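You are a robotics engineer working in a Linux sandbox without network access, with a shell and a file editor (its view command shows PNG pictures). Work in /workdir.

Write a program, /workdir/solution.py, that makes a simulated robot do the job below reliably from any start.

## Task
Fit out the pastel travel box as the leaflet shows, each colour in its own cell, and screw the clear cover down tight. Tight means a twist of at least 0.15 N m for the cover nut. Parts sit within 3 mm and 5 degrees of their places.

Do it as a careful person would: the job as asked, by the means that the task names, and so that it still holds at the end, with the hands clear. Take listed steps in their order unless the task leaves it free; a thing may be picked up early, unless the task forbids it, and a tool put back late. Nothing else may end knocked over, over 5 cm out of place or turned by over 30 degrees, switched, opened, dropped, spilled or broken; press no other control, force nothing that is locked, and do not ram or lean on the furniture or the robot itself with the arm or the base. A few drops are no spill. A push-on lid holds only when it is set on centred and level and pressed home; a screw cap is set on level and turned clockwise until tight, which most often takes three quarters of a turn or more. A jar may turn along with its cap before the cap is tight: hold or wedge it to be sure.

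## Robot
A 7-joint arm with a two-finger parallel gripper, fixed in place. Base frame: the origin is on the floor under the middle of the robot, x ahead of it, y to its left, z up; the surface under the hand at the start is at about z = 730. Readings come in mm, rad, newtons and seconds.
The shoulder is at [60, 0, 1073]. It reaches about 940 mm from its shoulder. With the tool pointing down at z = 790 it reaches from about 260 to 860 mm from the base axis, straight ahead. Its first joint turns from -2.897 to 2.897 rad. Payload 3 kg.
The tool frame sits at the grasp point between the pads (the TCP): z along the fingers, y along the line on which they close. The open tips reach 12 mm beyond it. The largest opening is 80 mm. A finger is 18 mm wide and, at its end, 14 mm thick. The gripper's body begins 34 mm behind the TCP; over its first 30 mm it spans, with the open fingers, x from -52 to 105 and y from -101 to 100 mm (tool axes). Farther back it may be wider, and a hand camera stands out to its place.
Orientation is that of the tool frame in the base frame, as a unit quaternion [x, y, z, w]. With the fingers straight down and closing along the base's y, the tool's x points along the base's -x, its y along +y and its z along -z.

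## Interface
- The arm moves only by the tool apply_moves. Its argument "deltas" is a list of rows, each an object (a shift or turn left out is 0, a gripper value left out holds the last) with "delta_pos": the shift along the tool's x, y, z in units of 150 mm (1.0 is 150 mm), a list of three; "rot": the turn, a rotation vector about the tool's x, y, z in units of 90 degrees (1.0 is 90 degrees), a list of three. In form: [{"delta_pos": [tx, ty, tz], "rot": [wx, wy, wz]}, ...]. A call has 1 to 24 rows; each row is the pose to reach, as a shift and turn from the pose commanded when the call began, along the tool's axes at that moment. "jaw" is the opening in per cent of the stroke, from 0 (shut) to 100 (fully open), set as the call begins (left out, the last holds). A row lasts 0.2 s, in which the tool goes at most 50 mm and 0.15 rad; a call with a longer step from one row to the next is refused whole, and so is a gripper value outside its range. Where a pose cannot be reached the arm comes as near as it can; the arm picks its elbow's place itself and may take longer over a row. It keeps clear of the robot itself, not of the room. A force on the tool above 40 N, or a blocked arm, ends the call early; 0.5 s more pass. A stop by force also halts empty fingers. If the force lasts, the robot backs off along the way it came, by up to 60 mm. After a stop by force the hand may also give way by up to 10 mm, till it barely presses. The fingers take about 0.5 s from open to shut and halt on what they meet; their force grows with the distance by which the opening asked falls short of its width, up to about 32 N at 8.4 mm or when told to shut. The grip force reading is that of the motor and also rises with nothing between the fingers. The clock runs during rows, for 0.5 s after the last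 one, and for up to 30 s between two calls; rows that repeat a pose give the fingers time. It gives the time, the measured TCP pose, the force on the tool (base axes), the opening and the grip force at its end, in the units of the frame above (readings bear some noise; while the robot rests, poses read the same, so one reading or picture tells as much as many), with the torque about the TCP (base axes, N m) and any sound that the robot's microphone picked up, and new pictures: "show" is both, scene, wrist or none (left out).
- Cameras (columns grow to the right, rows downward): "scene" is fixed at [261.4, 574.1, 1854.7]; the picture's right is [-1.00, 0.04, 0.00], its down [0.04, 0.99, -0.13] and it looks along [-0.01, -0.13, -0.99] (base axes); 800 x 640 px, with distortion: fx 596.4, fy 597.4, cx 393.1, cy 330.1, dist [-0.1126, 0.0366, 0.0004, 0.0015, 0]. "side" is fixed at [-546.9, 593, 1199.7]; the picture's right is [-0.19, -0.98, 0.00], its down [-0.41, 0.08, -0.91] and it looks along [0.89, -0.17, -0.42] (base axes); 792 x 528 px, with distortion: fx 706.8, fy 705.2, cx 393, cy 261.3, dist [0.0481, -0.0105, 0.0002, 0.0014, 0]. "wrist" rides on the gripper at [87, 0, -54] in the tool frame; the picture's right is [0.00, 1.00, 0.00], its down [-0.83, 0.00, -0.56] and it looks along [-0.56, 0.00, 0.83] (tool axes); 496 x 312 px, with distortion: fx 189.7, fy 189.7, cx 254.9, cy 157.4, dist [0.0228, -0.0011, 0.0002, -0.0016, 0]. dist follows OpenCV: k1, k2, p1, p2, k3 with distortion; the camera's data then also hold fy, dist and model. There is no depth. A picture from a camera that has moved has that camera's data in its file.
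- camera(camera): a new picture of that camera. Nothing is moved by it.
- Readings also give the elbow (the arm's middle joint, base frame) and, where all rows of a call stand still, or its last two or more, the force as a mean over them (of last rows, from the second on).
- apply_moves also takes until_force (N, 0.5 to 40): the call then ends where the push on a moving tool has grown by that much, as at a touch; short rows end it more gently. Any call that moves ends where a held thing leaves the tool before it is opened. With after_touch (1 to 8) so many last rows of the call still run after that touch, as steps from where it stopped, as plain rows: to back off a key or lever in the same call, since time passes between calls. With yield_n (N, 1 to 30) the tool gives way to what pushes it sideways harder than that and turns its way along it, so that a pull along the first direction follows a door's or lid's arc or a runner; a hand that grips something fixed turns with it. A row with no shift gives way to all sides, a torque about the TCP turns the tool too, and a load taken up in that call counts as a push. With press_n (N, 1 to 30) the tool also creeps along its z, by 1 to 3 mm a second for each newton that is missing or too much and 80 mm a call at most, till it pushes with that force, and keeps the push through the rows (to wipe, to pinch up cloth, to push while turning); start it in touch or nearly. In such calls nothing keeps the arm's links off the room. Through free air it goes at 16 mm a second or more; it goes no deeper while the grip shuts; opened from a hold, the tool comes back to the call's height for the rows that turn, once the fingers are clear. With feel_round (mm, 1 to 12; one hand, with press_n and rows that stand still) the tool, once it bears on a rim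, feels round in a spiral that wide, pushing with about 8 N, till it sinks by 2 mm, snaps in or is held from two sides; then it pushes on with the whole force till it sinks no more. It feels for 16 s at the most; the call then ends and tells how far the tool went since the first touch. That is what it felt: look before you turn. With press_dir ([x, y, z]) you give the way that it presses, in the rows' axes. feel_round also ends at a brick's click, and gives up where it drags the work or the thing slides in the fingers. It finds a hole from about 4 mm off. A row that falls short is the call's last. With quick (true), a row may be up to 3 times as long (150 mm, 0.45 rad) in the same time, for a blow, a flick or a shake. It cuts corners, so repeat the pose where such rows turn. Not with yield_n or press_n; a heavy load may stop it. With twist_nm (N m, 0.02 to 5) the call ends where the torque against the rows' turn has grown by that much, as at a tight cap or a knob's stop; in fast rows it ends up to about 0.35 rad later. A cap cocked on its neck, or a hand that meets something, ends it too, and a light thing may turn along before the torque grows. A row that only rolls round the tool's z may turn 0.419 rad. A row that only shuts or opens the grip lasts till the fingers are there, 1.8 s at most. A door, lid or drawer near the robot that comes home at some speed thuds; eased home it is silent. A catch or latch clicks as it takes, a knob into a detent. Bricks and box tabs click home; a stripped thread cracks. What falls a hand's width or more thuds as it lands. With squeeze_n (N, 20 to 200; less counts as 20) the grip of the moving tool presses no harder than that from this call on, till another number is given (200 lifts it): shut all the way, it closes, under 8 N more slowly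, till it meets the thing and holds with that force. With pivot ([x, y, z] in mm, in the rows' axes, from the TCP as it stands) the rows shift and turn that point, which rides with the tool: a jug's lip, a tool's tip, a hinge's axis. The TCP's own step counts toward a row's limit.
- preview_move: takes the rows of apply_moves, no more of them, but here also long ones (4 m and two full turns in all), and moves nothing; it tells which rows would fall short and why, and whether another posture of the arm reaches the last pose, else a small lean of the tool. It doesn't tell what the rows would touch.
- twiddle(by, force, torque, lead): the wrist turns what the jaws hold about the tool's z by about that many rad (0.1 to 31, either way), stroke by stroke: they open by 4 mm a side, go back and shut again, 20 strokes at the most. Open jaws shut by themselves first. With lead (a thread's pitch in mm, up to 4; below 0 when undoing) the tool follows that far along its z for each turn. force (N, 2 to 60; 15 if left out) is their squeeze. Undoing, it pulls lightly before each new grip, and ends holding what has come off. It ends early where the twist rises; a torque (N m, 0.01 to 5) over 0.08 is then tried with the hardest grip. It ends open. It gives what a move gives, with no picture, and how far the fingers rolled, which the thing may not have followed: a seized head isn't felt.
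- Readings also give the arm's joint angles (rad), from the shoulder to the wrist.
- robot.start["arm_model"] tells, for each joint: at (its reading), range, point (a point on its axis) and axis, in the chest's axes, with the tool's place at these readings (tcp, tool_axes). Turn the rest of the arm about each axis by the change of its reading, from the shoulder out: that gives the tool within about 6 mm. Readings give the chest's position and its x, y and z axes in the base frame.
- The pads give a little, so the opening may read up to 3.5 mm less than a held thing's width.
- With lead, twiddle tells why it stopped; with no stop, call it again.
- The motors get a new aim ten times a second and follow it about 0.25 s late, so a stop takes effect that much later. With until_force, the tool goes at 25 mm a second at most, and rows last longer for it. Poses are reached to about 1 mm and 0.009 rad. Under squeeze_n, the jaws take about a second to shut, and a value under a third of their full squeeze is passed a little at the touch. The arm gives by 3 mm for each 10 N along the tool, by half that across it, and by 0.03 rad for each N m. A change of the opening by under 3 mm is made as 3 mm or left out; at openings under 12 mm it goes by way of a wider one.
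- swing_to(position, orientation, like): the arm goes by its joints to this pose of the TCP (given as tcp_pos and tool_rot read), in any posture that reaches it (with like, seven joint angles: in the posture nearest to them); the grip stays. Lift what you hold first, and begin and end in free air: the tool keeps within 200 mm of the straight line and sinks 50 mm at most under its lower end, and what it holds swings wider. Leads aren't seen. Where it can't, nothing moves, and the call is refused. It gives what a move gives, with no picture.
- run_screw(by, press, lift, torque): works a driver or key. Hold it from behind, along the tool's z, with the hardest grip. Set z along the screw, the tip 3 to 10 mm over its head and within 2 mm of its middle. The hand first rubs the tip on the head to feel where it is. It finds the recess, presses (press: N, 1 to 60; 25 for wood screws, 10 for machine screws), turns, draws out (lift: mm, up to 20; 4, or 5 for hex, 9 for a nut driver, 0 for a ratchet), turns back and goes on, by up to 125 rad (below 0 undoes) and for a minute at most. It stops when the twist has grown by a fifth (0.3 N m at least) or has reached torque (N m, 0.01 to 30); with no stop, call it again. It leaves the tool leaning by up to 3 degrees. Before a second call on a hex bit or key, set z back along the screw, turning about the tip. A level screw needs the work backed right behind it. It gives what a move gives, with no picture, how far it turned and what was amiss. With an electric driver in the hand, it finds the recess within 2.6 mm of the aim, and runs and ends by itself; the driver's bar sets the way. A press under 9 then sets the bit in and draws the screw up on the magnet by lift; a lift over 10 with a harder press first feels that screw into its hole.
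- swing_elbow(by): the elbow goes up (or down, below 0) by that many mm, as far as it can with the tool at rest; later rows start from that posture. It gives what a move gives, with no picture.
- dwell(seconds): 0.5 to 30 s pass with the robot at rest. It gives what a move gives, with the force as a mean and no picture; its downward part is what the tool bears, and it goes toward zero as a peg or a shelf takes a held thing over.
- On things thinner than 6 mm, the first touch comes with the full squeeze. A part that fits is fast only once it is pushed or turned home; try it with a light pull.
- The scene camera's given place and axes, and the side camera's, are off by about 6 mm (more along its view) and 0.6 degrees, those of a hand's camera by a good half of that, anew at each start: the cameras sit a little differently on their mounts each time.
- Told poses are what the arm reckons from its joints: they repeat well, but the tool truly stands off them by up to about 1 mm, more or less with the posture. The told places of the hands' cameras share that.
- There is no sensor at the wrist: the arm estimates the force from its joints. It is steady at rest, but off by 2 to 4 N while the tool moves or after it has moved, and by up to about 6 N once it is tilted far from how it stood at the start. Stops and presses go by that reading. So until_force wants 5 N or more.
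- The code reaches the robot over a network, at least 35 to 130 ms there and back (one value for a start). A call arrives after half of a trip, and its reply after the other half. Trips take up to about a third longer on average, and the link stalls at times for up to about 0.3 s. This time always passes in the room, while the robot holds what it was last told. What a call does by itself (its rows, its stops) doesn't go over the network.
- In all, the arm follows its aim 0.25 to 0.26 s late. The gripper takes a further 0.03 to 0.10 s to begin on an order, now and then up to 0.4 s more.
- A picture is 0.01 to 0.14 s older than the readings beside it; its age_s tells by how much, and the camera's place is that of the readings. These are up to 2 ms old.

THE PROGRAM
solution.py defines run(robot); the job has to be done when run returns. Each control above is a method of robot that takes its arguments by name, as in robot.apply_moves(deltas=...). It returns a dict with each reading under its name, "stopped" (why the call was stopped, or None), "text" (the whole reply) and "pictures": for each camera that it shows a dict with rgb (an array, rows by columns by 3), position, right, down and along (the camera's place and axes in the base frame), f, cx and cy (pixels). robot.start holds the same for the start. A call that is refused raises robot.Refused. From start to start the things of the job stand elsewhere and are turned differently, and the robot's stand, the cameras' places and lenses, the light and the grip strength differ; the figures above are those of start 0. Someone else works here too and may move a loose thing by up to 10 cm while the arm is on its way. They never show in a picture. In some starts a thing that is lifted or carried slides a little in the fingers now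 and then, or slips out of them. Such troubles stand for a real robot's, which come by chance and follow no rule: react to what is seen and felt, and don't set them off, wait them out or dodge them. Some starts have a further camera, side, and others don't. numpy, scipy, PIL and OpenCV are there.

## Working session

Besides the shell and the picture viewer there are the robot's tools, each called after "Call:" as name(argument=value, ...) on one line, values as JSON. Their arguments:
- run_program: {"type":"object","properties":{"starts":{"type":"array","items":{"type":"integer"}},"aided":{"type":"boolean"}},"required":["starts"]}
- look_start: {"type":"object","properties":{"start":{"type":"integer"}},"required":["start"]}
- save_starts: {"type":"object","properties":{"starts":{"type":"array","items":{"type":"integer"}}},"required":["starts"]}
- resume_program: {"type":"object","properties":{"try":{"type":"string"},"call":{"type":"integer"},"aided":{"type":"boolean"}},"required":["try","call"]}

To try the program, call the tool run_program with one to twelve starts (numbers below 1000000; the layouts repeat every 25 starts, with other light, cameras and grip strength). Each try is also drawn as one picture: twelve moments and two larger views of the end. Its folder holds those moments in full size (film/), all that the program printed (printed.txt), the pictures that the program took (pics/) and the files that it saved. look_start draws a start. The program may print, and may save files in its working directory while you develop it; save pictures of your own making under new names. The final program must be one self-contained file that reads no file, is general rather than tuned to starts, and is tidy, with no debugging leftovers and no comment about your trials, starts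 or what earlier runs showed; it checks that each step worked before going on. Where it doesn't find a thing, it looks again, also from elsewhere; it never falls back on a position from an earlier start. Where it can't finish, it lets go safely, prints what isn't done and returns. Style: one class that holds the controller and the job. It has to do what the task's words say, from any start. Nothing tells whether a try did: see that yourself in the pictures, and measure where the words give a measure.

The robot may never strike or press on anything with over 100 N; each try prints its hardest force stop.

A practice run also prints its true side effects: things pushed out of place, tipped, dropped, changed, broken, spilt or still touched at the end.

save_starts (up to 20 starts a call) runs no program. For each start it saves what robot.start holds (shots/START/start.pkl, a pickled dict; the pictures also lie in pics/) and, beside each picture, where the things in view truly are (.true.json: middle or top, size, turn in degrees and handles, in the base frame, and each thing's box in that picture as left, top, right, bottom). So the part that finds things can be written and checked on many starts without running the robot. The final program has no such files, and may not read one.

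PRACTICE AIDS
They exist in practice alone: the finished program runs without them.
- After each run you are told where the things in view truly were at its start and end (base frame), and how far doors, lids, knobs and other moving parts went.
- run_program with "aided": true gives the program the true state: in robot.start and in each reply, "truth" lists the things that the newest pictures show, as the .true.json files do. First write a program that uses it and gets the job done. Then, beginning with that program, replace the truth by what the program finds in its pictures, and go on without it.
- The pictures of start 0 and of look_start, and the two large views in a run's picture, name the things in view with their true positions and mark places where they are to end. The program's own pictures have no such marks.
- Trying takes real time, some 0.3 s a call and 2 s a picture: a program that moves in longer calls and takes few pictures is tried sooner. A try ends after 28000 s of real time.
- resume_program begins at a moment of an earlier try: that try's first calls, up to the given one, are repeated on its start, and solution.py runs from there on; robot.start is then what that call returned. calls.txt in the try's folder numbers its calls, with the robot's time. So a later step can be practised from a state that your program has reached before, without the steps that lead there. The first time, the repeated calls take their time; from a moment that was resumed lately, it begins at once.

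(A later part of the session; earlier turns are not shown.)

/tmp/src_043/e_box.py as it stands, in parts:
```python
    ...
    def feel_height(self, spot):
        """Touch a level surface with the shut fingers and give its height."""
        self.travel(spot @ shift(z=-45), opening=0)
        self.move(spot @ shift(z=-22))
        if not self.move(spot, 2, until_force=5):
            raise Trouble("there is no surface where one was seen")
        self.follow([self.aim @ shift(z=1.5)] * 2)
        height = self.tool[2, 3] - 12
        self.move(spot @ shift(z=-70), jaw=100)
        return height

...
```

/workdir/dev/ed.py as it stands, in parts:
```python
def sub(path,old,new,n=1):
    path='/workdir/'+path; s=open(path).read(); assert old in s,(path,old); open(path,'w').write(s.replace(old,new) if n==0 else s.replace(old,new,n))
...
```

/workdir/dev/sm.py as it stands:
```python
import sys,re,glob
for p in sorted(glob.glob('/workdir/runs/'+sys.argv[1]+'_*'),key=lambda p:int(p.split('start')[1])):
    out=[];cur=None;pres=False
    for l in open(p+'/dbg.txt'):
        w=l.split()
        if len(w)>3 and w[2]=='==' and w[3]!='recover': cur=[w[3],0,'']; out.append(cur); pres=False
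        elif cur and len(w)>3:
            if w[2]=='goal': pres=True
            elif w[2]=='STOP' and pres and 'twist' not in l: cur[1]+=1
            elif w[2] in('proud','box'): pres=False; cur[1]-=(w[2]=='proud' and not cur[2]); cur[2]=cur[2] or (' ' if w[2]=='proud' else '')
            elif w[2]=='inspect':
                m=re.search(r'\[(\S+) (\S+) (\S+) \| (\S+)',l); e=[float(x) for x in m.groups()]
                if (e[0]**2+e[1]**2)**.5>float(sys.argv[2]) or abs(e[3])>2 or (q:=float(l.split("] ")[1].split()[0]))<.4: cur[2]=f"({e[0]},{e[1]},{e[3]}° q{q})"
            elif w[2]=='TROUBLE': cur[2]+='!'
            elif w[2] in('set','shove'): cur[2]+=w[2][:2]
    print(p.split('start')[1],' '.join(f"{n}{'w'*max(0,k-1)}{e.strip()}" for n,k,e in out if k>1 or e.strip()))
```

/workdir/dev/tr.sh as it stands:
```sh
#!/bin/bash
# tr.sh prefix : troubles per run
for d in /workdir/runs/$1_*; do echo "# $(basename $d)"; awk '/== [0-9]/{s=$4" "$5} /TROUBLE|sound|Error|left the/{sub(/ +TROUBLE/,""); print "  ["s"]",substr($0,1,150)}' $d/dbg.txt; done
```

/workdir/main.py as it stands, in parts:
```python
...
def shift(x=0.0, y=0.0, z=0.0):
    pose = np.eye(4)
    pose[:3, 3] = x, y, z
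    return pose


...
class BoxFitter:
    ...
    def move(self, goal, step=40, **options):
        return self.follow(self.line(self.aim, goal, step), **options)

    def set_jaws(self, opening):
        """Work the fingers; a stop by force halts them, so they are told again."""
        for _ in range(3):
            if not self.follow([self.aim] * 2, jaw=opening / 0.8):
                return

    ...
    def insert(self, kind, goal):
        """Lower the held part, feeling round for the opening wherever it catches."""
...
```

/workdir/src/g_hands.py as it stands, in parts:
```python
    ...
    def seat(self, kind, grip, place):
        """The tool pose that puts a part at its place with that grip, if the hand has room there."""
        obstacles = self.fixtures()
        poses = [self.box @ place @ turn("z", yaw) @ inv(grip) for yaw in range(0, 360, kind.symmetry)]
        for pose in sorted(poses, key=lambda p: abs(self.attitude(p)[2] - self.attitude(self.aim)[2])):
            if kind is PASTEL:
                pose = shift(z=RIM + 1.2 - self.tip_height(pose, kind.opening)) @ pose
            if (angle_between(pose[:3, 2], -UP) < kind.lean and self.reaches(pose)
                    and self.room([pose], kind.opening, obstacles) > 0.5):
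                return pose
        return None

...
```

```bash
cd /workdir && dev/tr.sh 049 && python dev/sm.py 049 1.5 && for s in 100 112; do grep -n -B6 -A4 "40 N\|limit\|above" runs/049_start$s/dbg.txt | cut -c1-200 | head -30; done
```

```text
# 049_start100
# 049_start101
# 049_start104
# 049_start109
# 049_start112
# 049_start122
# 049_start83
# 049_start85
# 049_start86
# 049_start96
  [18 nut]  519  795.0 the nut is not where it was
  [18 nut]  576  894.9 the nut is not where it was
# 049_start98
# 049_start99
83 4w 7(1.7,-0.2,0.0° q0.84) 16(1.0,0.3,0.0° q0.33) 17w
85 14(0.5,-0.5,-1.0° q0.34) 16(0.5,0.0,-0.0° q0.26)
86 3w 10se 16(-1.0,-0.5,-0.0° q0.32) 19w
96 1(1.6,-0.5,-0.2° q0.69) 7(1.5,-0.2,0.0° q0.88) 11(-1.5,-0.3,0.0° q0.89) 16(1.0,0.5,-1.0° q0.35) 18sese! 18! 19w
98 14(-1.3,-0.7,0.0° q0.35)
99 7(-1.5,-0.2,-0.0° q0.66) 10(2.5,-0.5,0.0° q0.51) 14(-2.0,-0.2,-0.0° q0.77) 16(0.3,0.8,-0.0° q0.34)
100 2ww 4w 10se 16(0.8,0.0,0.0° q0.31) 17w
101 6(-1.7,-0.2,0.0° q0.63) 16(-1.0,-0.5,-0.0° q0.37)
104 5se 10se 12(-1.5,0.2,-0.0° q0.79) 14se 15(2.8,0.8,0.0° q0.4)
109 4w 10se 12se 14(0.3,1.5,-0.0° q0.69) 15(3.0,-0.3,-1.0° q0.43) 16(0.0,0.5,-1.0° q0.31)
112 10(2.0,-0.2,0.0° q0.67) 14(0.0,0.0,0.0° q0.37) 16(1.5,0.2,-0.0° q0.74) 19se
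122 17ww
1-  27   41.2  STOP [-0.2 0.2 20.2 | -89.9 p-0.1 r-0.0] F [-0.1 -1.6  1.8] w 0.0 stopped in row 9: the force on the tool changed by as much as was asked; the commanded pos  
2:  29   43.0  STOP [0.2 -1.2 21.6 | -89.9 p0.3 r-0.1] F [ 1.9 -3.  -2.4] w 28.4 stopped in row 1: the force on the tool passed its limit at 40 N (the readings are from af  
3-  29   43.0  box [-1.0 -0.4 0.0 | 0.1 p0.0 r0.0] lens [ 1.  -2.1 -1.4] [ 0.1 -0.3  0.5]
4-  31   47.0  settle [12.2 140.6 168.7 | -90.0 p10.0 r0.0] [0.5 1.5 1.7] [ 0.1 -0.3 -0.2] [ 0.9  0.7 -0.1  1.4  0.1  1.2 -0. ]
5-  66   85.8  survey 20 to pic 29
6-  66   85.8      long divider 0.53 [-0.8 -118.8 8.9 | -0.0 p0.1 r-0.1]
118- 229  365.4    take [-497.7 16.0 15.5 | -3.8 p-10.0 r0.0] gap 10.4 cost 0.7 direct True t 0.0 w 18.2 [0.5 -0.0 14.5 | -0.0 p-10.0 r-0.0]
119- 232  369.6    box [63] [0.5 0.0 0.0 | -0.1 p0.0 r0.0] 0.66 0.71 
120- 232  369.6    grip 63 [0.7 -0.3 14.4 | -0.0 p-9.9 r-0.0] 0.67 0.69 0.4
121- 234  370.9    box [64] [-0.8 -0.0 0.0 | 0.2 p0.0 r0.0] 0.53 0.57 
122- 234  370.9    grip 64 [0.6 -0.2 14.0 | -0.0 p-9.8 r-0.0] 0.73 0.74 0.4
123- 235  371.8    goal [-30.2 37.8 44.6 | -0.0 p-9.8 r0.0] off [-2.6 -0.2 -13.4 | 0.1 p0.3 r0.0]
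124: 237  374.0    STOP [-30.0 38.3 44.2 | -0.2 p-9.6 r0.1] F [ 0.1 -1.2  0.4] w 28.3 stopped in row 1: the force on the tool passed its limit at 40 N (the readings are from af  
125- 241  377.7    box [65] [0.2 -0.1 0.0 | -0.1 p0.0 r0.0] 0.63 0.68 
126- 241  377.7    inspect 65 [1.3 0.2 0.0 | 0.0 p0.0 r0.0] 0.92 orange
127- 241  377.7  == 7 red real 819
128- 244  382.1    locate [66] red [-214.7 19.0 9.3 | 111.9 p-0.0 r-0.0] 0.86
```

```bash
cd /workdir && sed -n 24,32p runs/049_start100/calls.txt | cut -c1-400; echo; sed -n 234,240p runs/049_start112/calls.txt | cut -c1-400; echo; head -2 runs/049_start100/dbg.txt; grep -l "passed its limit" runs/0[34]*/dbg.txt; grep -h "passed its limit" runs/0[34]*/dbg.txt | cut -c1-110
```

```text
24 35.9 s camera
25 38.0 s apply_moves
26 38.8 s apply_moves
27 41.2 s apply_moves
28 42.2 s apply_moves
29 43.0 s apply_moves
30 46.1 s apply_moves
31 47.0 s swing_to
32 47.1 s camera

234 371.0 s camera
235 371.8 s apply_moves
236 373.2 s apply_moves
237 374.0 s apply_moves
238 375.0 s apply_moves
239 376.1 s apply_moves
240 377.7 s apply_moves

  27   41.2  STOP [-0.2 0.2 20.2 | -89.9 p-0.1 r-0.0] F [-0.1 -1.6  1.8] w 0.0 stopped in row 9: the force on the tool changed by as much as was asked; the commanded pos  
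  29   43.0  STOP [0.2 -1.2 21.6 | -89.9 p0.3 r-0.1] F [ 1.9 -3.  -2.4] w 28.4 stopped in row 1: the force on the tool passed its limit at 40 N (the readings are from af  
runs/045_start70/dbg.txt
runs/049_start100/dbg.txt
runs/049_start112/dbg.txt
 641  936.2    STOP [9.6 112.6 49.5 | -3.1 p-0.0 r-0.3] F [ 1.2 -3.2  5.8] w 18.4 stopped in row 2: the force 
  29   43.0  STOP [0.2 -1.2 21.6 | -89.9 p0.3 r-0.1] F [ 1.9 -3.  -2.4] w 28.4 stopped in row 1: the force on 
 237  374.0    STOP [-30.0 38.3 44.2 | -0.2 p-9.6 r0.1] F [ 0.1 -1.2  0.4] w 28.3 stopped in row 1: the force 
```

```bash
cd /workdir && awk '/== 18/{f=1} f' runs/049_start96/dbg.txt | sed 's/stopped in row \([0-9]*\): the force on the tool changed.*/row \1/' | cut -c1-170 | head -90
```

```text
 487  687.9  == 18 nut real 906
 489  698.4    locate [134]  [439.9 38.7 3.6 | -173.7 p84.7 r-0.0] 0.49
 491  703.5    locate [134, 135]  [440.1 38.5 3.1 | -173.4 p85.0 r0.0] 0.47
 495  710.2    take [439.7 38.6 10.1 | -173.7 p-15.3 r0.0] gap 4.4 cost 10.2 direct False t 7.3 w 23.2 [1.5 -0.0 6.3 | 180.0 p-80.0 r0.0]
 495  710.2    set down [220.0 10.0 13.8 | -54.1 p72.0 r0.0]
 498  725.0    STOP [222.2 9.5 19.3 | -53.3 p-28.0 r-0.1] F [-2.1 -0.7 -2.4] w 23.2 row 11
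 502  736.6    locate [136]  [220.1 11.2 12.6 | 124.8 p88.4 r0.0] 0.4
 504  742.5    locate [136, 137]  [220.4 11.4 13.0 | -53.3 p87.4 r-0.0] 0.4
 506  748.4    locate [136, 138]  [220.4 11.1 12.8 | 124.6 p87.3 r0.0] 0.42
 508  753.9    locate [136, 139]  [220.4 11.0 13.4 | 124.2 p87.6 r-0.0] 0.42
 512  760.2    take [219.3 12.7 19.3 | -55.4 p2.7 r-0.0] gap 5.9 cost 9.5 direct False t 7.5 w 23.2 [1.6 -0.0 6.7 | 0.0 p-90.0 r-0.0]
 512  760.2    set down [220.0 10.0 14.1 | 64.0 p62.0 r0.0]
 514  774.0    STOP [220.9 13.2 19.5 | 64.6 p-28.0 r-0.0] F [ 0.2 -0.4 -3.2] w 23.2 row 11
 519  795.0    locate [140]  [220.0 10.0 14.1 | 64.0 p62.0 r0.0] 0.42
 519  795.0    take [218.8 7.5 21.3 | -116.0 p-12.0 r0.0] gap 4.9 cost 7.1 direct False t 10.3 w 40.2 
 519  795.0    TROUBLE the nut is not where it was
 519  795.0  == recover
 523  800.8  box [141] [0.2 0.2 0.0 | 0.1 p0.0 r0.0] 0.58 0.59 
 523  800.8  box [141] [0.2 0.2 0.0 | 0.1 p0.0 r0.0] 0.58 0.59 
 523  800.8  regain 141 [0.2 0.2 0.0 | 0.1 p0.0 r0.0]
 572  859.4  survey 2 to pic 165
 572  859.4      nut 0.61 [427.8 -137.4 1.8 | 177.6 p54.7 r-0.0]
 572  859.4      nut 0.63 [224.9 21.2 7.0 | 0.0 p0.0 r-0.0]
 572  859.4  == 18 nut real 1178
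 574  893.3    locate [166]  [225.0 21.2 6.9 | 0.0 p0.0 r0.0] 0.68
 576  894.9    locate [166, 167]  [225.0 21.2 6.9 | 0.0 p0.0 r0.0] 0.68
 576  894.9    take [225.0 21.2 15.1 | -100.0 p-0.0 r-0.0] gap 3.1 cost 0.0 direct True t 0.2 w 34.2 
 576  894.9    TROUBLE the nut is not where it was
 576  894.9  == recover
 580  901.4  box [168] [0.1 -0.2 0.0 | -0.0 p0.0 r0.0] 0.59 0.6 
 580  901.4  box [168] [0.1 -0.2 0.0 | -0.0 p0.0 r0.0] 0.59 0.6 
 580  901.4  regain 168 [0.1 -0.2 0.0 | -0.0 p0.0 r0.0]
 630  962.6  survey 2 to pic 192
 630  962.6      nut 0.68 [190.0 -61.5 7.0 | 0.0 p0.0 r-0.0]
 630  962.6      nut 0.62 [427.6 -137.5 1.6 | 177.6 p55.1 r-0.0]
 630  962.6  == 18 nut real 1278
 632  995.2    locate [193]  [190.2 -61.4 7.0 | 0.0 p-0.0 r0.0] 0.72
 634  996.8    locate [193, 194]  [190.2 -61.4 7.4 | 0.0 p-0.0 r-0.0] 0.68
 638 1002.3    take [190.2 -61.4 15.2 | -50.0 p-0.0 r0.0] gap 3.2 cost 0.0 direct True t 0.0 w 25.0 [0.3 0.0 8.0 | -50.0 p-0.0 r-0.0]
 640 1003.7    box [195] [0.4 1.1 0.0 | -0.0 p0.0 r0.0] 0.62 0.6 
 640 1003.7    grip 195 [0.0 -0.8 7.5 | -50.0 p-0.1 r0.1] 0.48 0.57 1.0
 642 1005.2    box [196] [-0.0 -0.3 0.0 | -0.0 p0.0 r0.0] 0.58 0.54 
 642 1005.2    grip 196 [0.2 -1.0 7.7 | -50.0 p-0.2 r0.2] 0.49 0.58 0.3
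 643 1006.3    goal [143.2 -0.5 48.7 | -50.0 p-0.3 r0.0] off [-0.5 -0.6 -19.9 | -0.1 p0.0 r-0.2]
 644 1008.0    STOP [142.9 -0.2 54.5 | -49.9 p-0.2 r0.1] F [-0.3 -1.4 -0.5] w 24.2 row 5
 649 1015.6    box [197] [-0.3 -0.0 0.0 | 0.1 p0.0 r0.0] 0.56 0.5 
 672 1040.7    wrench False [144.3 0.0 55.2 | 68.4 p0.1 r0.1] 23.3 23.3 23.3 23.3 23.3 23.3 23.3 23.3 23.3 23.3 23.3 23.3 23.3 23.3 23.3 23.3 23.3 23.3 23.3 36.2 36.2 j7 
 693 1063.2    wrench False [143.7 -0.4 54.3 | 68.5 p0.1 r-0.1] 23.3 23.3 23.3 23.3 23.3 23.3 23.3 23.3 23.3 23.3 23.3 23.3 23.3 23.3 23.3 23.3 23.3 23.3 23.3 36.2 36.2 j
 714 1085.8    wrench False [144.3 -0.2 53.8 | 68.4 p0.1 r0.1] 23.3 23.3 23.3 23.3 23.3 23.3 23.3 23.3 23.3 23.3 23.3 23.3 23.3 23.3 23.3 23.3 23.3 23.3 23.3 36.2 36.2 j7
 735 1108.5    wrench False [144.1 -0.2 52.7 | 68.7 p0.0 r-0.2] 23.3 23.3 23.3 23.3 23.3 23.3 23.3 23.3 23.3 23.3 23.3 23.3 23.3 23.3 23.3 23.3 23.3 23.3 23.3 36.2 36.2 j
 756 1130.9    wrench False [143.9 -0.2 52.4 | 68.4 p-0.1 r0.3] 23.3 23.3 23.3 23.3 23.3 23.3 23.3 23.3 23.3 23.3 23.3 23.3 23.3 23.3 23.3 23.3 23.3 23.3 23.3 36.2 36.2 j
 760 1134.2    box [198] [0.6 0.5 0.0 | 0.1 p0.0 r0.0] 0.59 0.53 
 783 1159.3    wrench False [144.0 -0.0 51.3 | 68.3 p-0.1 r0.1] 23.3 23.3 23.3 23.3 23.3 23.3 23.3 23.3 23.3 23.3 23.3 23.3 23.3 23.3 23.3 23.3 23.3 23.3 23.3 36.2 36.2 j
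 804 1181.6    wrench False [144.3 -0.5 50.4 | 68.4 p0.1 r0.2] 23.3 23.3 23.3 23.3 23.3 23.3 23.3 23.3 23.3 23.3 23.3 23.3 23.3 23.3 23.3 23.3 23.3 23.3 23.3 36.2 36.2 j7
 825 1203.7    wrench False [143.7 -0.2 49.6 | 68.5 p0.0 r-0.1] 23.3 23.3 23.3 23.3 23.3 23.3 23.3 23.3 23.3 23.3 23.3 23.3 23.3 23.3 23.3 23.3 23.3 23.3 23.3 36.2 36.2 j
 829 1207.5    wrench True [144.8 0.1 49.3 | 68.4 p0.0 r-0.2] 23.3 23.3 23.3 24.7 j7 -2.8 -2.1 F [-2.2 -1.3 -3.8]
 833 1212.2    box [199] [0.5 0.2 0.0 | 0.1 p0.0 r0.0] 0.58 0.52 
 835 1214.1    box [200] [1.0 0.3 0.0 | -0.0 p0.0 r0.0] 0.6 0.6 
 835 1214.1    inspect 200 [-0.6 -0.6 0.1 | 0.1 p-0.0 r0.0] 0.6 
 835 1214.1  == 19 nut real 1576
 838 1231.2    locate [201]  [427.9 -137.9 4.1 | 176.8 p51.0 r0.0] 0.61
 840 1234.1    locate [201, 202]  [428.0 -138.0 2.8 | 177.0 p46.3 r-0.0] 0.61
 842 1237.4    locate [201, 203]  [427.8 -137.9 4.4 | 176.5 p51.1 r-0.0] 0.62
 844 1240.5    locate [201, 204]  [428.0 -138.0 4.2 | 176.8 p51.1 r0.0] 0.6
 848 1246.9    take [433.4 -138.2 10.4 | 176.5 p41.1 r0.0] gap 2.1 cost 2.4 direct True t 0.7 w 23.3 [0.4 0.0 8.1 | -0.0 p-10.0 r-0.0]
 850 1251.0    box [205] [-0.5 -1.4 0.0 | -0.0 p0.0 r0.0] 0.63 0.62 
 850 1251.0    grip 205 [0.3 0.0 8.0 | -0.0 p-9.7 r-0.0] 0.46 0.53 0.2
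 853 1253.4    box [206] [-0.4 -0.1 0.0 | -0.1 p0.0 r0.0] 0.56 0.49 
 853 1253.4    grip 206 [0.6 -0.1 8.3 | -0.0 p-9.5 r-0.1] 0.54 0.59 0.5
 854 1254.5    goal [-144.4 -0.6 49.3 | -120.0 p-9.5 r0.1] off [-2.8 0.1 -20.0 | 0.0 p0.4 r0.1]
 855 1255.7    STOP [-144.6 0.3 66.6 | -120.0 p-9.8 r0.0] F [-1.1 -1.6 -2. ] w 23.3 row 3
 857 1262.3    STOP [-145.1 -0.8 56.5 | -120.0 p-9.5 r-0.2] F [-3.2 -0.4  0.2] w 23.3 row 4
 863 1274.0    box [207] [0.5 1.0 0.0 | -0.1 p0.0 r0.0] 0.59 0.55 
 886 1299.3    wrench False [-144.4 -0.1 55.3 | 95.6 p0.1 r0.0] 24.2 24.2 24.2 24.2 24.2 24.2 24.2 24.2 24.0 23.3 23.3 23.3 23.3 23.3 23.3 23.3 23.3 23.3 23.3 36.2 36.2 j
 907 1322.7    wrench False [-144.4 -0.0 54.5 | 95.6 p0.1 r0.2] 23.3 23.3 23.3 23.3 23.3 23.3 23.3 23.3 23.3 23.3 23.3 23.3 23.3 23.3 23.3 23.3 23.3 23.3 23.3 36.2 36.2 j
 928 1345.5    wrench False [-143.9 0.0 53.3 | 95.6 p-0.0 r0.1] 23.3 23.3 23.3 23.3 23.3 23.3 23.3 23.3 23.3 23.3 23.3 23.3 23.3 23.3 23.3 23.3 23.3 23.3 23.3 36.2 36.2 j
 949 1367.8    wrench False [-144.2 -0.3 52.9 | 95.3 p-0.4 r0.2] 23.3 23.3 23.3 23.3 23.3 23.3 23.3 23.3 23.3 23.3 23.3 23.3 23.3 23.3 23.3 23.3 23.3 23.3 23.3 36.2 36.2 
 970 1390.7    wrench False [-143.7 0.0 52.0 | 95.5 p0.2 r0.1] 23.3 23.3 23.3 23.3 23.3 23.3 23.3 23.3 23.3 23.3 23.3 23.3 23.3 23.3 23.3 23.3 23.3 23.3 23.3 36.2 36.2 j7
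 974 1394.0    box [208] [0.5 0.5 0.0 | -0.1 p0.0 r0.0] 0.6 0.56 
 997 1419.1    wrench False [-144.5 -0.1 51.2 | 95.6 p0.2 r-0.1] 23.3 23.3 23.3 23.3 23.3 23.3 23.3 23.3 23.3 23.3 23.3 23.3 23.3 23.3 23.3 23.3 23.3 23.3 23.3 36.2 36.2 
1018 1441.6    wrench False [-143.7 0.0 50.5 | 95.7 p0.2 r-0.2] 23.3 23.3 23.3 23.3 23.3 23.3 23.3 23.3 23.3 23.3 23.3 23.3 23.3 23.3 23.3 23.3 23.3 23.3 23.3 36.2 36.2 j
1039 1463.9    wrench False [-144.4 0.3 49.8 | 95.4 p0.1 r0.0] 23.3 23.3 23.3 23.3 23.3 23.3 23.3 23.3 23.3 23.3 23.3 23.3 23.3 23.3 23.3 23.3 23.3 23.3 23.3 36.2 36.2 j7
1043 1467.9    wrench True [-144.7 0.5 49.6 | 95.6 p0.2 r0.1] 23.3 23.3 23.8 25.0 j7 -2.9 -2.3 F [-0.5  0.8 -0.8]
1047 1472.6    box [209] [0.7 0.3 0.0 | -0.2 p0.0 r0.0] 0.59 0.55 
1049 1474.5    box [210] [0.1 0.4 0.0 | -0.1 p0.0 r0.0] 0.55 0.52 
1049 1474.5    inspect 210 [1.1 0.1 0.0 | 0.2 p-0.0 r-0.0] 0.6 
1049 1474.5  == recover
```

```bash
cd /workdir && grep -H -i "left the\|leaves\|slipped\|no longer" runs/0[2-4]*/dbg.txt | grep -v 045_ | cut -c1-230 | head -20; cat dev/slides.py | head -20; python dev/slides.py 049 2>&1 | tail -20
```

```text
runs/031_start12/dbg.txt: 513  883.1    STOP [433.2 33.7 54.2 | -179.7 p10.0 r0.2] F [-1.4  1.2 -0.1] w 0.0 stopped in row 2: the held thing left the tool; the commanded pose is now the measured one  
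runs/031_start12/dbg.txt: 513  883.1    TROUBLE the way was cut short (stopped in row 2: the held thing left the tool; the commanded pose is now the measured one)
runs/031_start12/dbg.txt:1037 1839.7    STOP [436.3 47.8 52.2 | -131.8 p2.3 r10.6] F [-2.6  1.3 -1.1] w 0.0 stopped in row 2: the held thing left the tool; the commanded pose is now the measured one  
runs/031_start12/dbg.txt:1037 1839.7    TROUBLE the way was cut short (stopped in row 2: the held thing left the tool; the commanded pose is now the measured one)
runs/031_start9/dbg.txt: 110  201.6    STOP [14.0 6.1 102.1 | 76.8 p2.6 r-0.8] F [-0.1  2.4 -2.4] w 0.0 stopped in row 12: the held thing left the tool; the commanded pose is now the measured on  
runs/031_start9/dbg.txt: 110  201.6    TROUBLE the way was cut short (stopped in row 12: the held thing left the tool; the commanded pose is now the measured one)
runs/039_start54/dbg.txt: 638  938.7    STOP [250.8 26.9 98.5 | -81.6 p-0.3 r-0.3] F [ 3.  -0.8  2.1] w 0.0 stopped in row 5: the held thing left the tool; the commanded pose is now the measured one  
runs/039_start54/dbg.txt: 638  938.7    TROUBLE the way was cut short (stopped in row 5: the held thing left the tool; the commanded pose is now the measured one)
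runs/043_start81/dbg.txt: 723  885.9    STOP [363.0 -143.8 61.6 | -108.8 p0.1 r-0.0] F [-1.1  0.4 -0.9] w 0.0 stopped in row 1: the held thing left the tool; the commanded pose is now the measured one  
runs/043_start81/dbg.txt: 723  885.9    TROUBLE the way was cut short (stopped in row 1: the held thing left the tool; the commanded pose is now the measured one)
runs/046_start69/dbg.txt:  82 1787.8  STOP [-3.1 -138.3 73.1 | 89.8 p27.5 r0.3] F [0.7 1.2 2.3] w 0.0 stopped in row 3: the held thing left the tool; the commanded pose is now the measured one  
import sys,re; sys.path.insert(0,'/workdir/dev')
from off import *
for path in sorted(glob.glob('/workdir/runs/'+sys.argv[1]+'_*')):
    D=pickle.load(open(path+'/log.pkl','rb')); L=D['log']; print('#',path[-10:]); ref=None
    if 0: print(L[40]['truth'][1])
    for i,l in enumerate(L):
        if not l['held'] or not l['truth']: continue
        T=l['tool']; c=[t for t in l['truth'] if l['held'].split()[-1] in t['name'] and 'box' not in t['name']]
        if not c: continue
        want=(T@l['grip'])[:3,3]; t=min(c,key=lambda t:norm(t['centre']-want))
        if norm(t['centre']-want)>25: continue
        p=carry(inv(T),t['centre'])
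        if l['tag']=='ref': ref=p; E=globals().setdefault('E',[]); E.append(p-l['grip'][:3,3]); continue
        if ref is not None and norm(p-ref)>1.8: print(i,l['tag'],l['held'],'slid',p-ref,'est err',l['grip'][:3,3]-p); ref=p
print(np.mean(E,0),np.std(E,0))
# 9_start100
# 9_start101
# 9_start104
# 9_start109
# 9_start112
# 9_start122
# 49_start83
# 49_start85
# 49_start86
# 49_start96
# 49_start98
# 49_start99
Traceback (most recent call last):
  File "/workdir/dev/slides.py", line 15, in <module>
    print(np.mean(E,0),np.std(E,0))
                  ^
NameError: name 'E' is not defined
```

View /workdir/runs/049_start96/film.png

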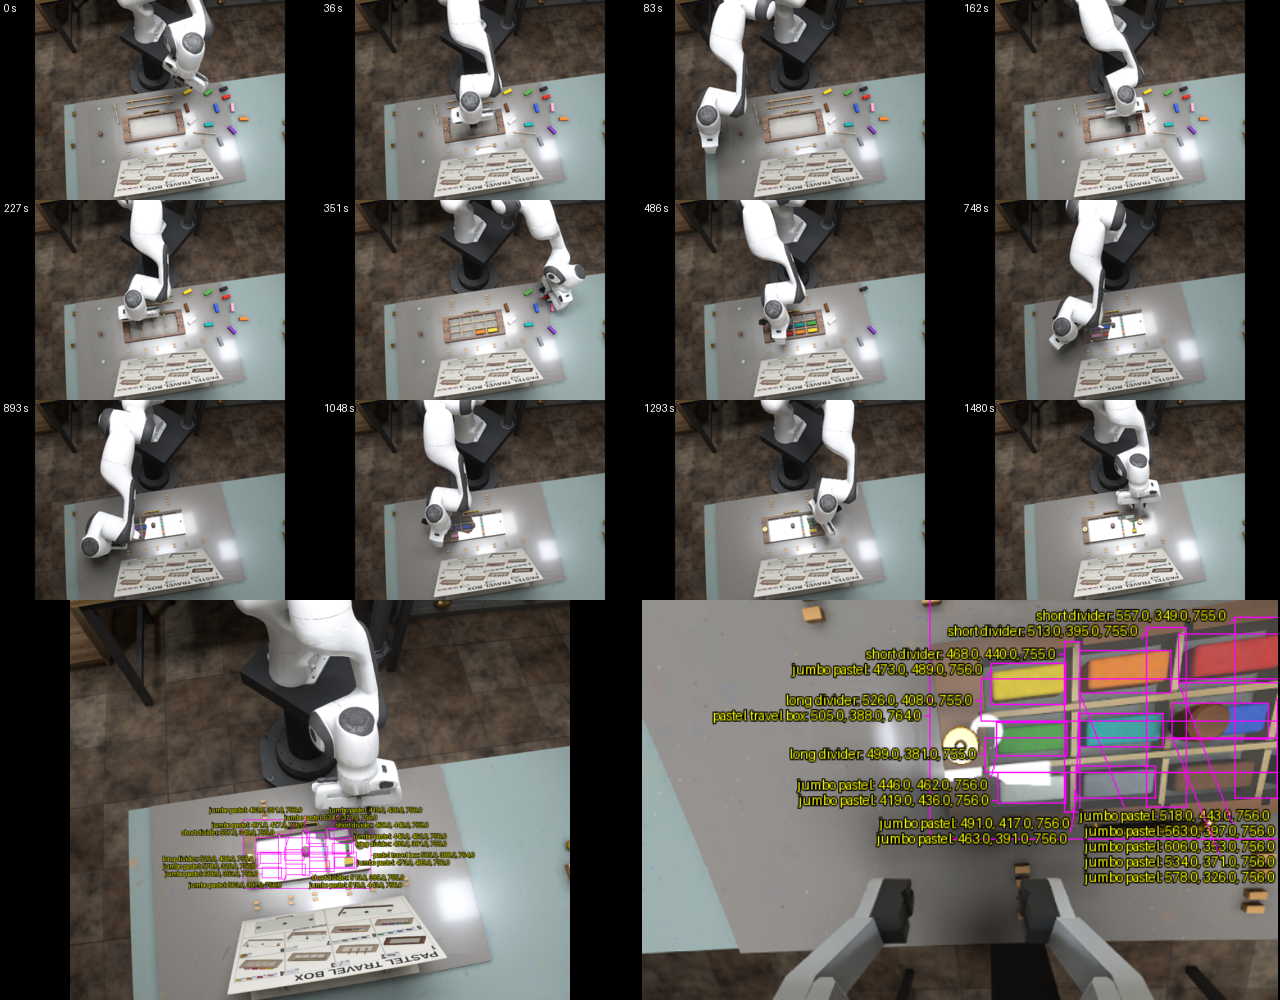

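```bash
cd /workdir && cp -r src /tmp/src_049 && cat dev/ed.py && python - <<'E'
import sys; sys.path.insert(0,'dev')
from ed import *
import inspect
print(inspect.signature(sub))
E
```

```text
def sub(path,old,new,n=1):
    path='/workdir/'+path; s=open(path).read(); assert old in s,(path,old); open(path,'w').write(s.replace(old,new) if n==0 else s.replace(old,new,n))
def between(path,a,b,new):
    path='/workdir/'+path; s=open(path).read(); i=s.index(a); j=s.index(b,i+1) if b else len(s); open(path,'w').write(s[:i]+new+s[j:])
(path, old, new, n=1)
```

```bash
cd /workdir && python - <<'E'
import sys; sys.path.insert(0,'dev')
from ed import *
sub('src/e_box.py','''        self.move(spot @ shift(z=-70), jaw=100)
''','''        self.move(spot @ shift(z=-70))
        self.set_jaws(80)
''')
sub('src/g_hands.py','RIM + 1.2 - self.tip_height','RIM + 1.8 - self.tip_height')
E
dev/mk.sh dev/log.py dev/fault.py && python -c "import solution"
```

```text
(no output)
```

Call:
run_program(starts=[64,65,66,68,69,70,80,82], aided=true)

```text
start 64: the program ran to its end; ended at 1450 s after 984 calls; force stops 0; side effects: none; picture: runs/050_start64/film.png
truly, at the start (base frame, mm): pastel travel box middle [359.0, 458.0, 764.0], turned -45.0 degrees; short divider middle [274.0, 794.0, 747.0], turned 48.0 degrees; short divider middle [448.0, 513.0, 747.0], turned -40.0 degrees; short divider middle [523.0, 474.0, 747.0], turned -45.0 degrees; long divider middle [256.0, 355.0, 747.0], turned -45.0 degrees; long divider middle [281.0, 380.0, 747.0], turned -45.0 degrees; jumbo pastel middle [156.0, 675.0, 748.0], turned 42.0 degrees; jumbo pastel middle [5.0, 598.0, 748.0], turned -36.0 degrees; jumbo pastel middle [112.0, 598.0, 748.0], turned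 36.0 degrees; jumbo pastel middle [-33.0, 750.0, 739.0], turned 135.0 degrees; jumbo pastel middle [71.0, 547.0, 748.0], turned -150.0 degrees; jumbo pastel middle [220.0, 721.0, 748.0], turned -33.0 degrees; jumbo pastel middle [50.0, 836.0, 739.0], turned 12.0 degrees; jumbo pastel middle [245.0, 642.0, 748.0], turned -49.0 degrees; jumbo pastel middle [160.0, 557.0, 748.0], turned -41.0 degrees; jumbo pastel middle [153.0, 803.0, 748.0], turned 0.0 degrees
truly, at the end (base frame, mm): pastel travel box middle [345.0, 444.0, 764.0], turned -45.0 degrees; short divider middle [397.0, 405.0, 755.0], turned 45.0 degrees; short divider middle [352.0, 450.0, 755.0], turned 45.0 degrees; short divider middle [306.0, 496.0, 755.0], turned 45.0 degrees; long divider middle [338.0, 437.0, 755.0], turned -45.0 degrees; long divider middle [365.0, 464.0, 755.0], turned -45.0 degrees; jumbo pastel middle [311.0, 545.0, 756.0], turned 135.0 degrees; jumbo pastel middle [357.0, 500.0, 756.0], turned -45.0 degrees; jumbo pastel middle [401.0, 455.0, 756.0], turned -45.0 degrees; jumbo pastel middle [446.0, 410.0, 756.0], turned 135.0 degrees; jumbo pastel middle [284.0, 518.0, 756.0], turned -43.0 degrees; jumbo pastel middle [330.0, 473.0, 756.0], turned -45.0 degrees; jumbo pastel middle [375.0, 428.0, 756.0], turned -45.0 degrees; jumbo pastel middle [420.0, 383.0, 756.0], turned -45.0 degrees; jumbo pastel middle [257.0, 492.0, 756.0], turned -45.0 degrees; jumbo pastel middle [301.0, 447.0, 756.0], turned -46.0 degrees
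Stopped: the cover is not to be seen. Not done: cover, nut, nut
done 17 real 2025

start 65: the program ran to its end; ended at 1666 s after 1138 calls; force stops 0; side effects: none; picture: runs/050_start65/film.png
truly, at the start (base frame, mm): pastel travel box middle [465.0, 352.0, 764.0], turned -45.0 degrees; short divider middle [414.0, 583.0, 747.0], turned -45.0 degrees; short divider middle [521.0, 476.0, 747.0], turned -45.0 degrees; short divider middle [629.0, 368.0, 747.0], turned -45.0 degrees; long divider middle [362.0, 249.0, 747.0], turned -45.0 degrees; long divider middle [387.0, 274.0, 747.0], turned -45.0 degrees; jumbo pastel middle [229.0, 618.0, 748.0], turned 6.0 degrees; jumbo pastel middle [154.0, 660.0, 745.0], turned 165.0 degrees; jumbo pastel middle [308.0, 494.0, 748.0], turned -51.0 degrees; jumbo pastel middle [58.0, 700.0, 739.0], turned 115.0 degrees; jumbo pastel middle [57.0, 605.0, 739.0], turned 173.0 degrees; jumbo pastel middle [329.0, 698.0, 748.0], turned 60.0 degrees; jumbo pastel middle [138.0, 506.0, 748.0], turned -79.0 degrees; jumbo pastel middle [339.0, 578.0, 748.0], turned 166.0 degrees; jumbo pastel middle [258.0, 456.0, 748.0], turned -35.0 degrees; jumbo pastel middle [279.0, 726.0, 748.0], turned -28.0 degrees
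truly, at the end (base frame, mm): pastel travel box middle [464.0, 352.0, 764.0], turned -45.0 degrees; short divider middle [427.0, 405.0, 755.0], turned -135.0 degrees; short divider middle [471.0, 359.0, 755.0], turned -135.0 degrees; short divider middle [517.0, 314.0, 755.0], turned 45.0 degrees; long divider middle [458.0, 346.0, 755.0], turned -45.0 degrees; long divider middle [485.0, 373.0, 755.0], turned -45.0 degrees; jumbo pastel middle [430.0, 454.0, 756.0], turned -44.0 degrees; jumbo pastel middle [475.0, 410.0, 756.0], turned 135.0 degrees; jumbo pastel middle [521.0, 364.0, 756.0], turned -45.0 degrees; jumbo pastel middle [566.0, 319.0, 756.0], turned 135.0 degrees; jumbo pastel middle [404.0, 428.0, 756.0], turned 135.0 degrees; jumbo pastel middle [449.0, 383.0, 756.0], turned -44.0 degrees; jumbo pastel middle [495.0, 336.0, 756.0], turned -45.0 degrees; jumbo pastel middle [540.0, 291.0, 756.0], turned 135.0 degrees; jumbo pastel middle [376.0, 400.0, 756.0], turned -45.0 degrees; jumbo pastel middle [422.0, 355.0, 756.0], turned -45.0 degrees
The box is fitted out and both nuts are tight.
done 20 real 2396

start 66: the program ran to its end; ended at 2277 s after 1371 calls; force stops 1, the hardest at 40 N; side effects: none; picture: runs/050_start66/film.png
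truly, at the start (base frame, mm): pastel travel box middle [579.0, 18.0, 764.0], turned -90.0 degrees; short divider middle [708.0, 217.0, 747.0], turned -90.0 degrees; short divider middle [707.0, 65.0, 747.0], turned -90.0 degrees; short divider middle [707.0, -87.0, 747.0], turned -90.0 degrees; long divider middle [434.0, 18.0, 747.0], turned -90.0 degrees; long divider middle [470.0, 18.0, 747.0], turned -90.0 degrees; jumbo pastel middle [617.0, 302.0, 748.0], turned -31.0 degrees; jumbo pastel middle [461.0, 248.0, 748.0], turned 178.0 degrees; jumbo pastel middle [570.0, 229.0, 748.0], turned -96.0 degrees; jumbo pastel middle [479.0, 408.0, 748.0], turned -129.0 degrees; jumbo pastel middle [610.0, 398.0, 748.0], turned -136.0 degrees; jumbo pastel middle [704.0, 496.0, 739.0], turned 34.0 degrees; jumbo pastel middle [513.0, 521.0, 739.0], turned 40.0 degrees; jumbo pastel middle [673.0, 217.0, 748.0], turned -67.0 degrees; jumbo pastel middle [544.0, 403.0, 748.0], turned -67.0 degrees; jumbo pastel middle [693.0, 404.0, 748.0], turned -168.0 degrees
truly, at the end (base frame, mm): pastel travel box middle [580.0, 20.0, 764.0], turned -90.0 degrees; short divider middle [591.0, 84.0, 755.0], turned 180.0 degrees; short divider middle [590.0, 20.0, 755.0], turned 180.0 degrees; short divider middle [590.0, -44.0, 755.0], turned 0.0 degrees; long divider middle [571.0, 20.0, 755.0], turned -90.0 degrees; long divider middle [609.0, 20.0, 755.0], turned -90.0 degrees; jumbo pastel middle [628.0, 118.0, 756.0], turned -90.0 degrees; jumbo pastel middle [629.0, 53.0, 756.0], turned 89.0 degrees; jumbo pastel middle [628.0, -12.0, 756.0], turned -90.0 degrees; jumbo pastel middle [628.0, -75.0, 756.0], turned 89.0 degrees; jumbo pastel middle [591.0, 117.0,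 756.0], turned -90.0 degrees; jumbo pastel middle [590.0, 52.0, 756.0], turned 90.0 degrees; jumbo pastel middle [590.0, -11.0, 756.0], turned -91.0 degrees; jumbo pastel middle [590.0, -76.0, 756.0], turned 90.0 degrees; jumbo pastel middle [553.0, 116.0, 756.0], turned -90.0 degrees; jumbo pastel middle [553.0, 52.0, 756.0], turned 90.0 degrees
Stopped: the hand cannot get at the nut. Not done: nut
done 19 real 3039

start 68: the program ran to its end; ended at 1495 s after 1003 calls; force stops 0; side effects: none; picture: runs/050_start68/film.png
truly, at the start (base frame, mm): pastel travel box middle [543.0, -72.0, 764.0], turned -90.0 degrees; short divider middle [642.0, 208.0, 747.0], turned 0.0 degrees; short divider middle [671.0, -23.0, 747.0], turned -90.0 degrees; short divider middle [672.0, -175.0, 747.0], turned -90.0 degrees; long divider middle [398.0, -73.0, 747.0], turned -90.0 degrees; long divider middle [434.0, -73.0, 747.0], turned -90.0 degrees; jumbo pastel middle [531.0, 221.0, 748.0], turned -90.0 degrees; jumbo pastel middle [505.0, 299.0, 748.0], turned 37.0 degrees; jumbo pastel middle [367.0, 147.0, 748.0], turned -90.0 degrees; jumbo pastel middle [399.0, 287.0, 748.0], turned 147.0 degrees; jumbo pastel middle [575.0, 297.0, 748.0], turned 101.0 degrees; jumbo pastel middle [653.0, 370.0, 739.0], turned -172.0 degrees; jumbo pastel middle [389.0, 464.0, 739.0], turned -91.0 degrees; jumbo pastel middle [591.0, 139.0, 748.0], turned -94.0 degrees; jumbo pastel middle [565.0, 422.0, 739.0], turned 87.0 degrees; jumbo pastel middle [653.0, 279.0, 748.0], turned -159.0 degrees
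truly, at the end (base frame, mm): pastel travel box middle [543.0, -72.0, 764.0], turned -90.0 degrees; short divider middle [554.0, -135.0, 755.0], turned 0.0 degrees; short divider middle [552.0, -7.0, 755.0], turned 1.0 degrees; short divider middle [553.0, -71.0, 755.0], turned 1.0 degrees; long divider middle [534.0, -71.0, 755.0], turned -90.0 degrees; long divider middle [572.0, -71.0, 755.0], turned -89.0 degrees; jumbo pastel middle [590.0, 24.0, 756.0], turned -89.0 degrees; jumbo pastel middle [590.0, -39.0, 756.0], turned -90.0 degrees; jumbo pastel middle [590.0, -103.0, 756.0], turned -89.0 degrees; jumbo pastel middle [592.0, -168.0, 756.0], turned 91.0 degrees; jumbo pastel middle [553.0, 24.0, 756.0], turned 91.0 degrees; jumbo pastel middle [553.0, -40.0, 756.0], turned 91.0 degrees; jumbo pastel middle [553.0, -104.0, 756.0], turned -89.0 degrees; jumbo pastel middle [554.0, -168.0, 756.0], turned -90.0 degrees; jumbo pastel middle [514.0, 24.0, 756.0], turned 91.0 degrees; jumbo pastel middle [515.0, -40.0, 756.0], turned -89.0 degrees
Stopped: the cover is not to be seen. Not done: cover, nut, nut
done 17 real 2004

start 69: the program ran to its end; ended at 1661 s after 996 calls; force stops 0; side effects: none; picture: runs/050_start69/film.png
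truly, at the start (base frame, mm): pastel travel box middle [577.0, 120.0, 764.0], turned -90.0 degrees; short divider middle [694.0, 392.0, 747.0], turned -120.0 degrees; short divider middle [705.0, 168.0, 747.0], turned -90.0 degrees; short divider middle [705.0, 16.0, 747.0], turned -90.0 degrees; long divider middle [432.0, 120.0, 747.0], turned -90.0 degrees; long divider middle [468.0, 120.0, 747.0], turned -90.0 degrees; jumbo pastel middle [463.0, 479.0, 748.0], turned 87.0 degrees; jumbo pastel middle [502.0, 356.0, 748.0], turned 36.0 degrees; jumbo pastel middle [569.0, 359.0, 748.0], turned -123.0 degrees; jumbo pastel middle [415.0, 511.0, 748.0], turned -122.0 degrees; jumbo pastel middle [577.0, 429.0, 748.0], turned 61.0 degrees; jumbo pastel middle [686.0, 493.0, 748.0], turned 171.0 degrees; jumbo pastel middle [488.0, 599.0, 739.0], turned -91.0 degrees; jumbo pastel middle [670.0, 572.0, 739.0], turned -18.0 degrees; jumbo pastel middle [622.0, 612.0, 739.0], turned -139.0 degrees; jumbo pastel middle [743.0, 470.0, 748.0], turned 73.0 degrees
truly, at the end (base frame, mm): pastel travel box middle [579.0, 119.0, 764.0], turned -90.0 degrees; short divider middle [589.0, 56.0, 755.0], turned -180.0 degrees; short divider middle [589.0, 184.0, 755.0], turned 0.0 degrees; short divider middle [589.0, 120.0, 755.0], turned 0.0 degrees; long divider middle [570.0, 119.0, 755.0], turned -90.0 degrees; long divider middle [607.0, 119.0, 755.0], turned -90.0 degrees; jumbo pastel middle [627.0, 215.0, 756.0], turned 90.0 degrees; jumbo pastel middle [627.0, 151.0, 756.0], turned 90.0 degrees; jumbo pastel middle [627.0, 87.0, 756.0], turned -90.0 degrees; jumbo pastel middle [627.0, 23.0, 756.0], turned -90.0 degrees; jumbo pastel middle [588.0, 215.0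, 756.0], turned 90.0 degrees; jumbo pastel middle [588.0, 152.0, 756.0], turned 90.0 degrees; jumbo pastel middle [589.0, 87.0, 756.0], turned -90.0 degrees; jumbo pastel middle [589.0, 23.0, 756.0], turned -90.0 degrees; jumbo pastel middle [622.0, 612.0, 739.0], turned -139.0 degrees; jumbo pastel middle [743.0, 470.0, 748.0], turned 73.0 degrees
Stopped: the way was cut short (the arm fell short). Not done: white pastel, grey pastel, brown pastel, black pastel, cover, nut, nut
done 13 real 2093

start 70: the program ran to its end; ended at 1884 s after 1327 calls; force stops 0; side effects: none; picture: runs/050_start70/film.png
truly, at the start (base frame, mm): pastel travel box middle [499.0, 362.0, 764.0], turned -48.0 degrees; short divider middle [365.0, 747.0, 747.0], turned -177.0 degrees; short divider middle [576.0, 422.0, 747.0], turned 134.0 degrees; short divider middle [663.0, 371.0, 747.0], turned -48.0 degrees; long divider middle [391.0, 265.0, 747.0], turned -48.0 degrees; long divider middle [418.0, 289.0, 747.0], turned -48.0 degrees; jumbo pastel middle [158.0, 483.0, 748.0], turned -46.0 degrees; jumbo pastel middle [50.0, 599.0, 739.0], turned -158.0 degrees; jumbo pastel middle [369.0, 501.0, 748.0], turned -126.0 degrees; jumbo pastel middle [210.0, 676.0, 747.0], turned -45.0 degrees; jumbo pastel middle [206.0, 492.0, 748.0], turned -51.0 degrees; jumbo pastel middle [339.0, 613.0, 748.0], turned -51.0 degrees; jumbo pastel middle [215.0, 603.0, 748.0], turned 161.0 degrees; jumbo pastel middle [454.0, 597.0, 748.0], turned 92.0 degrees; jumbo pastel middle [311.0, 526.0, 748.0], turned 39.0 degrees; jumbo pastel middle [442.0, 684.0, 748.0], turned 120.0 degrees
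truly, at the end (base frame, mm): pastel travel box middle [482.0, 346.0, 764.0], turned -48.0 degrees; short divider middle [532.0, 305.0, 755.0], turned -138.0 degrees; short divider middle [489.0, 353.0, 755.0], turned -138.0 degrees; short divider middle [446.0, 400.0, 755.0], turned 42.0 degrees; long divider middle [475.0, 340.0, 755.0], turned -48.0 degrees; long divider middle [503.0, 365.0, 755.0], turned -48.0 degrees; jumbo pastel middle [452.0, 449.0, 756.0], turned -47.0 degrees; jumbo pastel middle [495.0, 402.0, 756.0], turned 132.0 degrees; jumbo pastel middle [539.0, 355.0, 756.0], turned 133.0 degrees; jumbo pastel middle [582.0, 307.0, 756.0], turned -48.0 degrees; jumbo pastel middle [425.0, 424.0, 756.0], turned -47.0 degrees; jumbo pastel middle [468.0, 376.0, 756.0], turned -48.0 degrees; jumbo pastel middle [511.0, 327.0, 756.0], turned 133.0 degrees; jumbo pastel middle [554.0, 282.0, 756.0], turned 133.0 degrees; jumbo pastel middle [396.0, 397.0, 756.0], turned -48.0 degrees; jumbo pastel middle [440.0, 350.0, 756.0], turned 133.0 degrees
The box is fitted out and both nuts are tight.
done 20 real 2568

start 80: the program ran to its end; ended at 1475 s after 980 calls; force stops 0; side effects: none; picture: runs/050_start80/film.png
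truly, at the start (base frame, mm): pastel travel box middle [590.0, 63.0, 764.0], turned -89.0 degrees; short divider middle [725.0, 497.0, 739.0], turned -24.0 degrees; short divider middle [711.0, 372.0, 747.0], turned -58.0 degrees; short divider middle [720.0, -39.0, 747.0], turned -89.0 degrees; long divider middle [445.0, 60.0, 747.0], turned -89.0 degrees; long divider middle [481.0, 61.0, 747.0], turned -89.0 degrees; jumbo pastel middle [575.0, 356.0, 748.0], turned -90.0 degrees; jumbo pastel middle [462.0, 594.0, 739.0], turned -115.0 degrees; jumbo pastel middle [575.0, 261.0, 748.0], turned -128.0 degrees; jumbo pastel middle [424.0, 423.0, 748.0], turned -69.0 degrees; jumbo pastel middle [502.0, 258.0, 748.0], turned 21.0 degrees; jumbo pastel middle [634.0, 357.0, 748.0], turned -92.0 degrees; jumbo pastel middle [476.0, 528.0, 739.0], turned -142.0 degrees; jumbo pastel middle [661.0, 268.0, 748.0], turned -155.0 degrees; jumbo pastel middle [524.0, 323.0, 748.0], turned 9.0 degrees; jumbo pastel middle [640.0, 408.0, 748.0], turned 172.0 degrees
truly, at the end (base frame, mm): pastel travel box middle [590.0, 63.0, 764.0], turned -89.0 degrees; short divider middle [601.0, -1.0, 755.0], turned -179.0 degrees; short divider middle [600.0, 63.0, 755.0], turned 1.0 degrees; short divider middle [599.0, 127.0, 755.0], turned 1.0 degrees; long divider middle [581.0, 63.0, 755.0], turned -89.0 degrees; long divider middle [619.0, 63.0, 755.0], turned -89.0 degrees; jumbo pastel middle [636.0, 159.0, 756.0], turned -89.0 degrees; jumbo pastel middle [637.0, 95.0, 756.0], turned -89.0 degrees; jumbo pastel middle [638.0, 32.0, 756.0], turned -88.0 degrees; jumbo pastel middle [639.0, -32.0, 756.0], turned -89.0 degrees; jumbo pastel middle [598.0, 159.0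, 756.0], turned 91.0 degrees; jumbo pastel middle [599.0, 94.0, 756.0], turned -89.0 degrees; jumbo pastel middle [600.0, 32.0, 756.0], turned 91.0 degrees; jumbo pastel middle [601.0, -32.0, 756.0], turned 91.0 degrees; jumbo pastel middle [560.0, 158.0, 756.0], turned -89.0 degrees; jumbo pastel middle [561.0, 94.0, 756.0], turned 91.0 degrees
Stopped: the cover is not to be seen. Not done: cover, nut, nut
done 17 real 2010

start 82: the program ran to its end; ended at 2095 s after 1436 calls; force stops 0; side effects: none; picture: runs/050_start82/film.png
truly, at the start (base frame, mm): pastel travel box middle [415.0, 360.0, 764.0], turned -45.0 degrees; short divider middle [362.0, 592.0, 747.0], turned -45.0 degrees; short divider middle [470.0, 485.0, 747.0], turned -45.0 degrees; short divider middle [579.0, 378.0, 747.0], turned -45.0 degrees; long divider middle [313.0, 257.0, 747.0], turned -45.0 degrees; long divider middle [388.0, 250.0, 747.0], turned -42.0 degrees; jumbo pastel middle [110.0, 682.0, 744.0], turned 127.0 degrees; jumbo pastel middle [87.0, 443.0, 748.0], turned 146.0 degrees; jumbo pastel middle [118.0, 519.0, 748.0], turned -42.0 degrees; jumbo pastel middle [-32.0, 630.0, 739.0], turned 54.0 degrees; jumbo pastel middle [45.0, 535.0, 748.0], turned -2.0 degrees; jumbo pastel middle [203.0, 753.0, 747.0], turned 97.0 degrees; jumbo pastel middle [239.0, 501.0, 748.0], turned -31.0 degrees; jumbo pastel middle [183.0, 660.0, 748.0], turned -10.0 degrees; jumbo pastel middle [175.0, 546.0, 748.0], turned 54.0 degrees; jumbo pastel middle [266.0, 707.0, 748.0], turned 8.0 degrees
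truly, at the end (base frame, mm): pastel travel box middle [420.0, 360.0, 764.0], turned -45.0 degrees; short divider middle [473.0, 322.0, 755.0], turned -135.0 degrees; short divider middle [382.0, 412.0, 755.0], turned 45.0 degrees; short divider middle [428.0, 367.0, 755.0], turned 45.0 degrees; long divider middle [415.0, 353.0, 755.0], turned -45.0 degrees; long divider middle [441.0, 380.0, 755.0], turned -45.0 degrees; jumbo pastel middle [386.0, 460.0, 756.0], turned 135.0 degrees; jumbo pastel middle [431.0, 416.0, 756.0], turned 135.0 degrees; jumbo pastel middle [476.0, 371.0, 756.0], turned -45.0 degrees; jumbo pastel middle [522.0, 326.0, 756.0], turned -45.0 degrees; jumbo pastel middle [360.0, 434.0, 756.0], turned -45.0 degrees; jumbo pastel middle [405.0, 390.0, 756.0], turned 136.0 degrees; jumbo pastel middle [450.0, 343.0, 756.0], turned -45.0 degrees; jumbo pastel middle [495.0, 300.0, 756.0], turned 135.0 degrees; jumbo pastel middle [331.0, 408.0, 756.0], turned -44.0 degrees; jumbo pastel middle [378.0, 362.0, 756.0], turned -45.0 degrees
The box is fitted out and both nuts are tight.
done 20 real 2741
```

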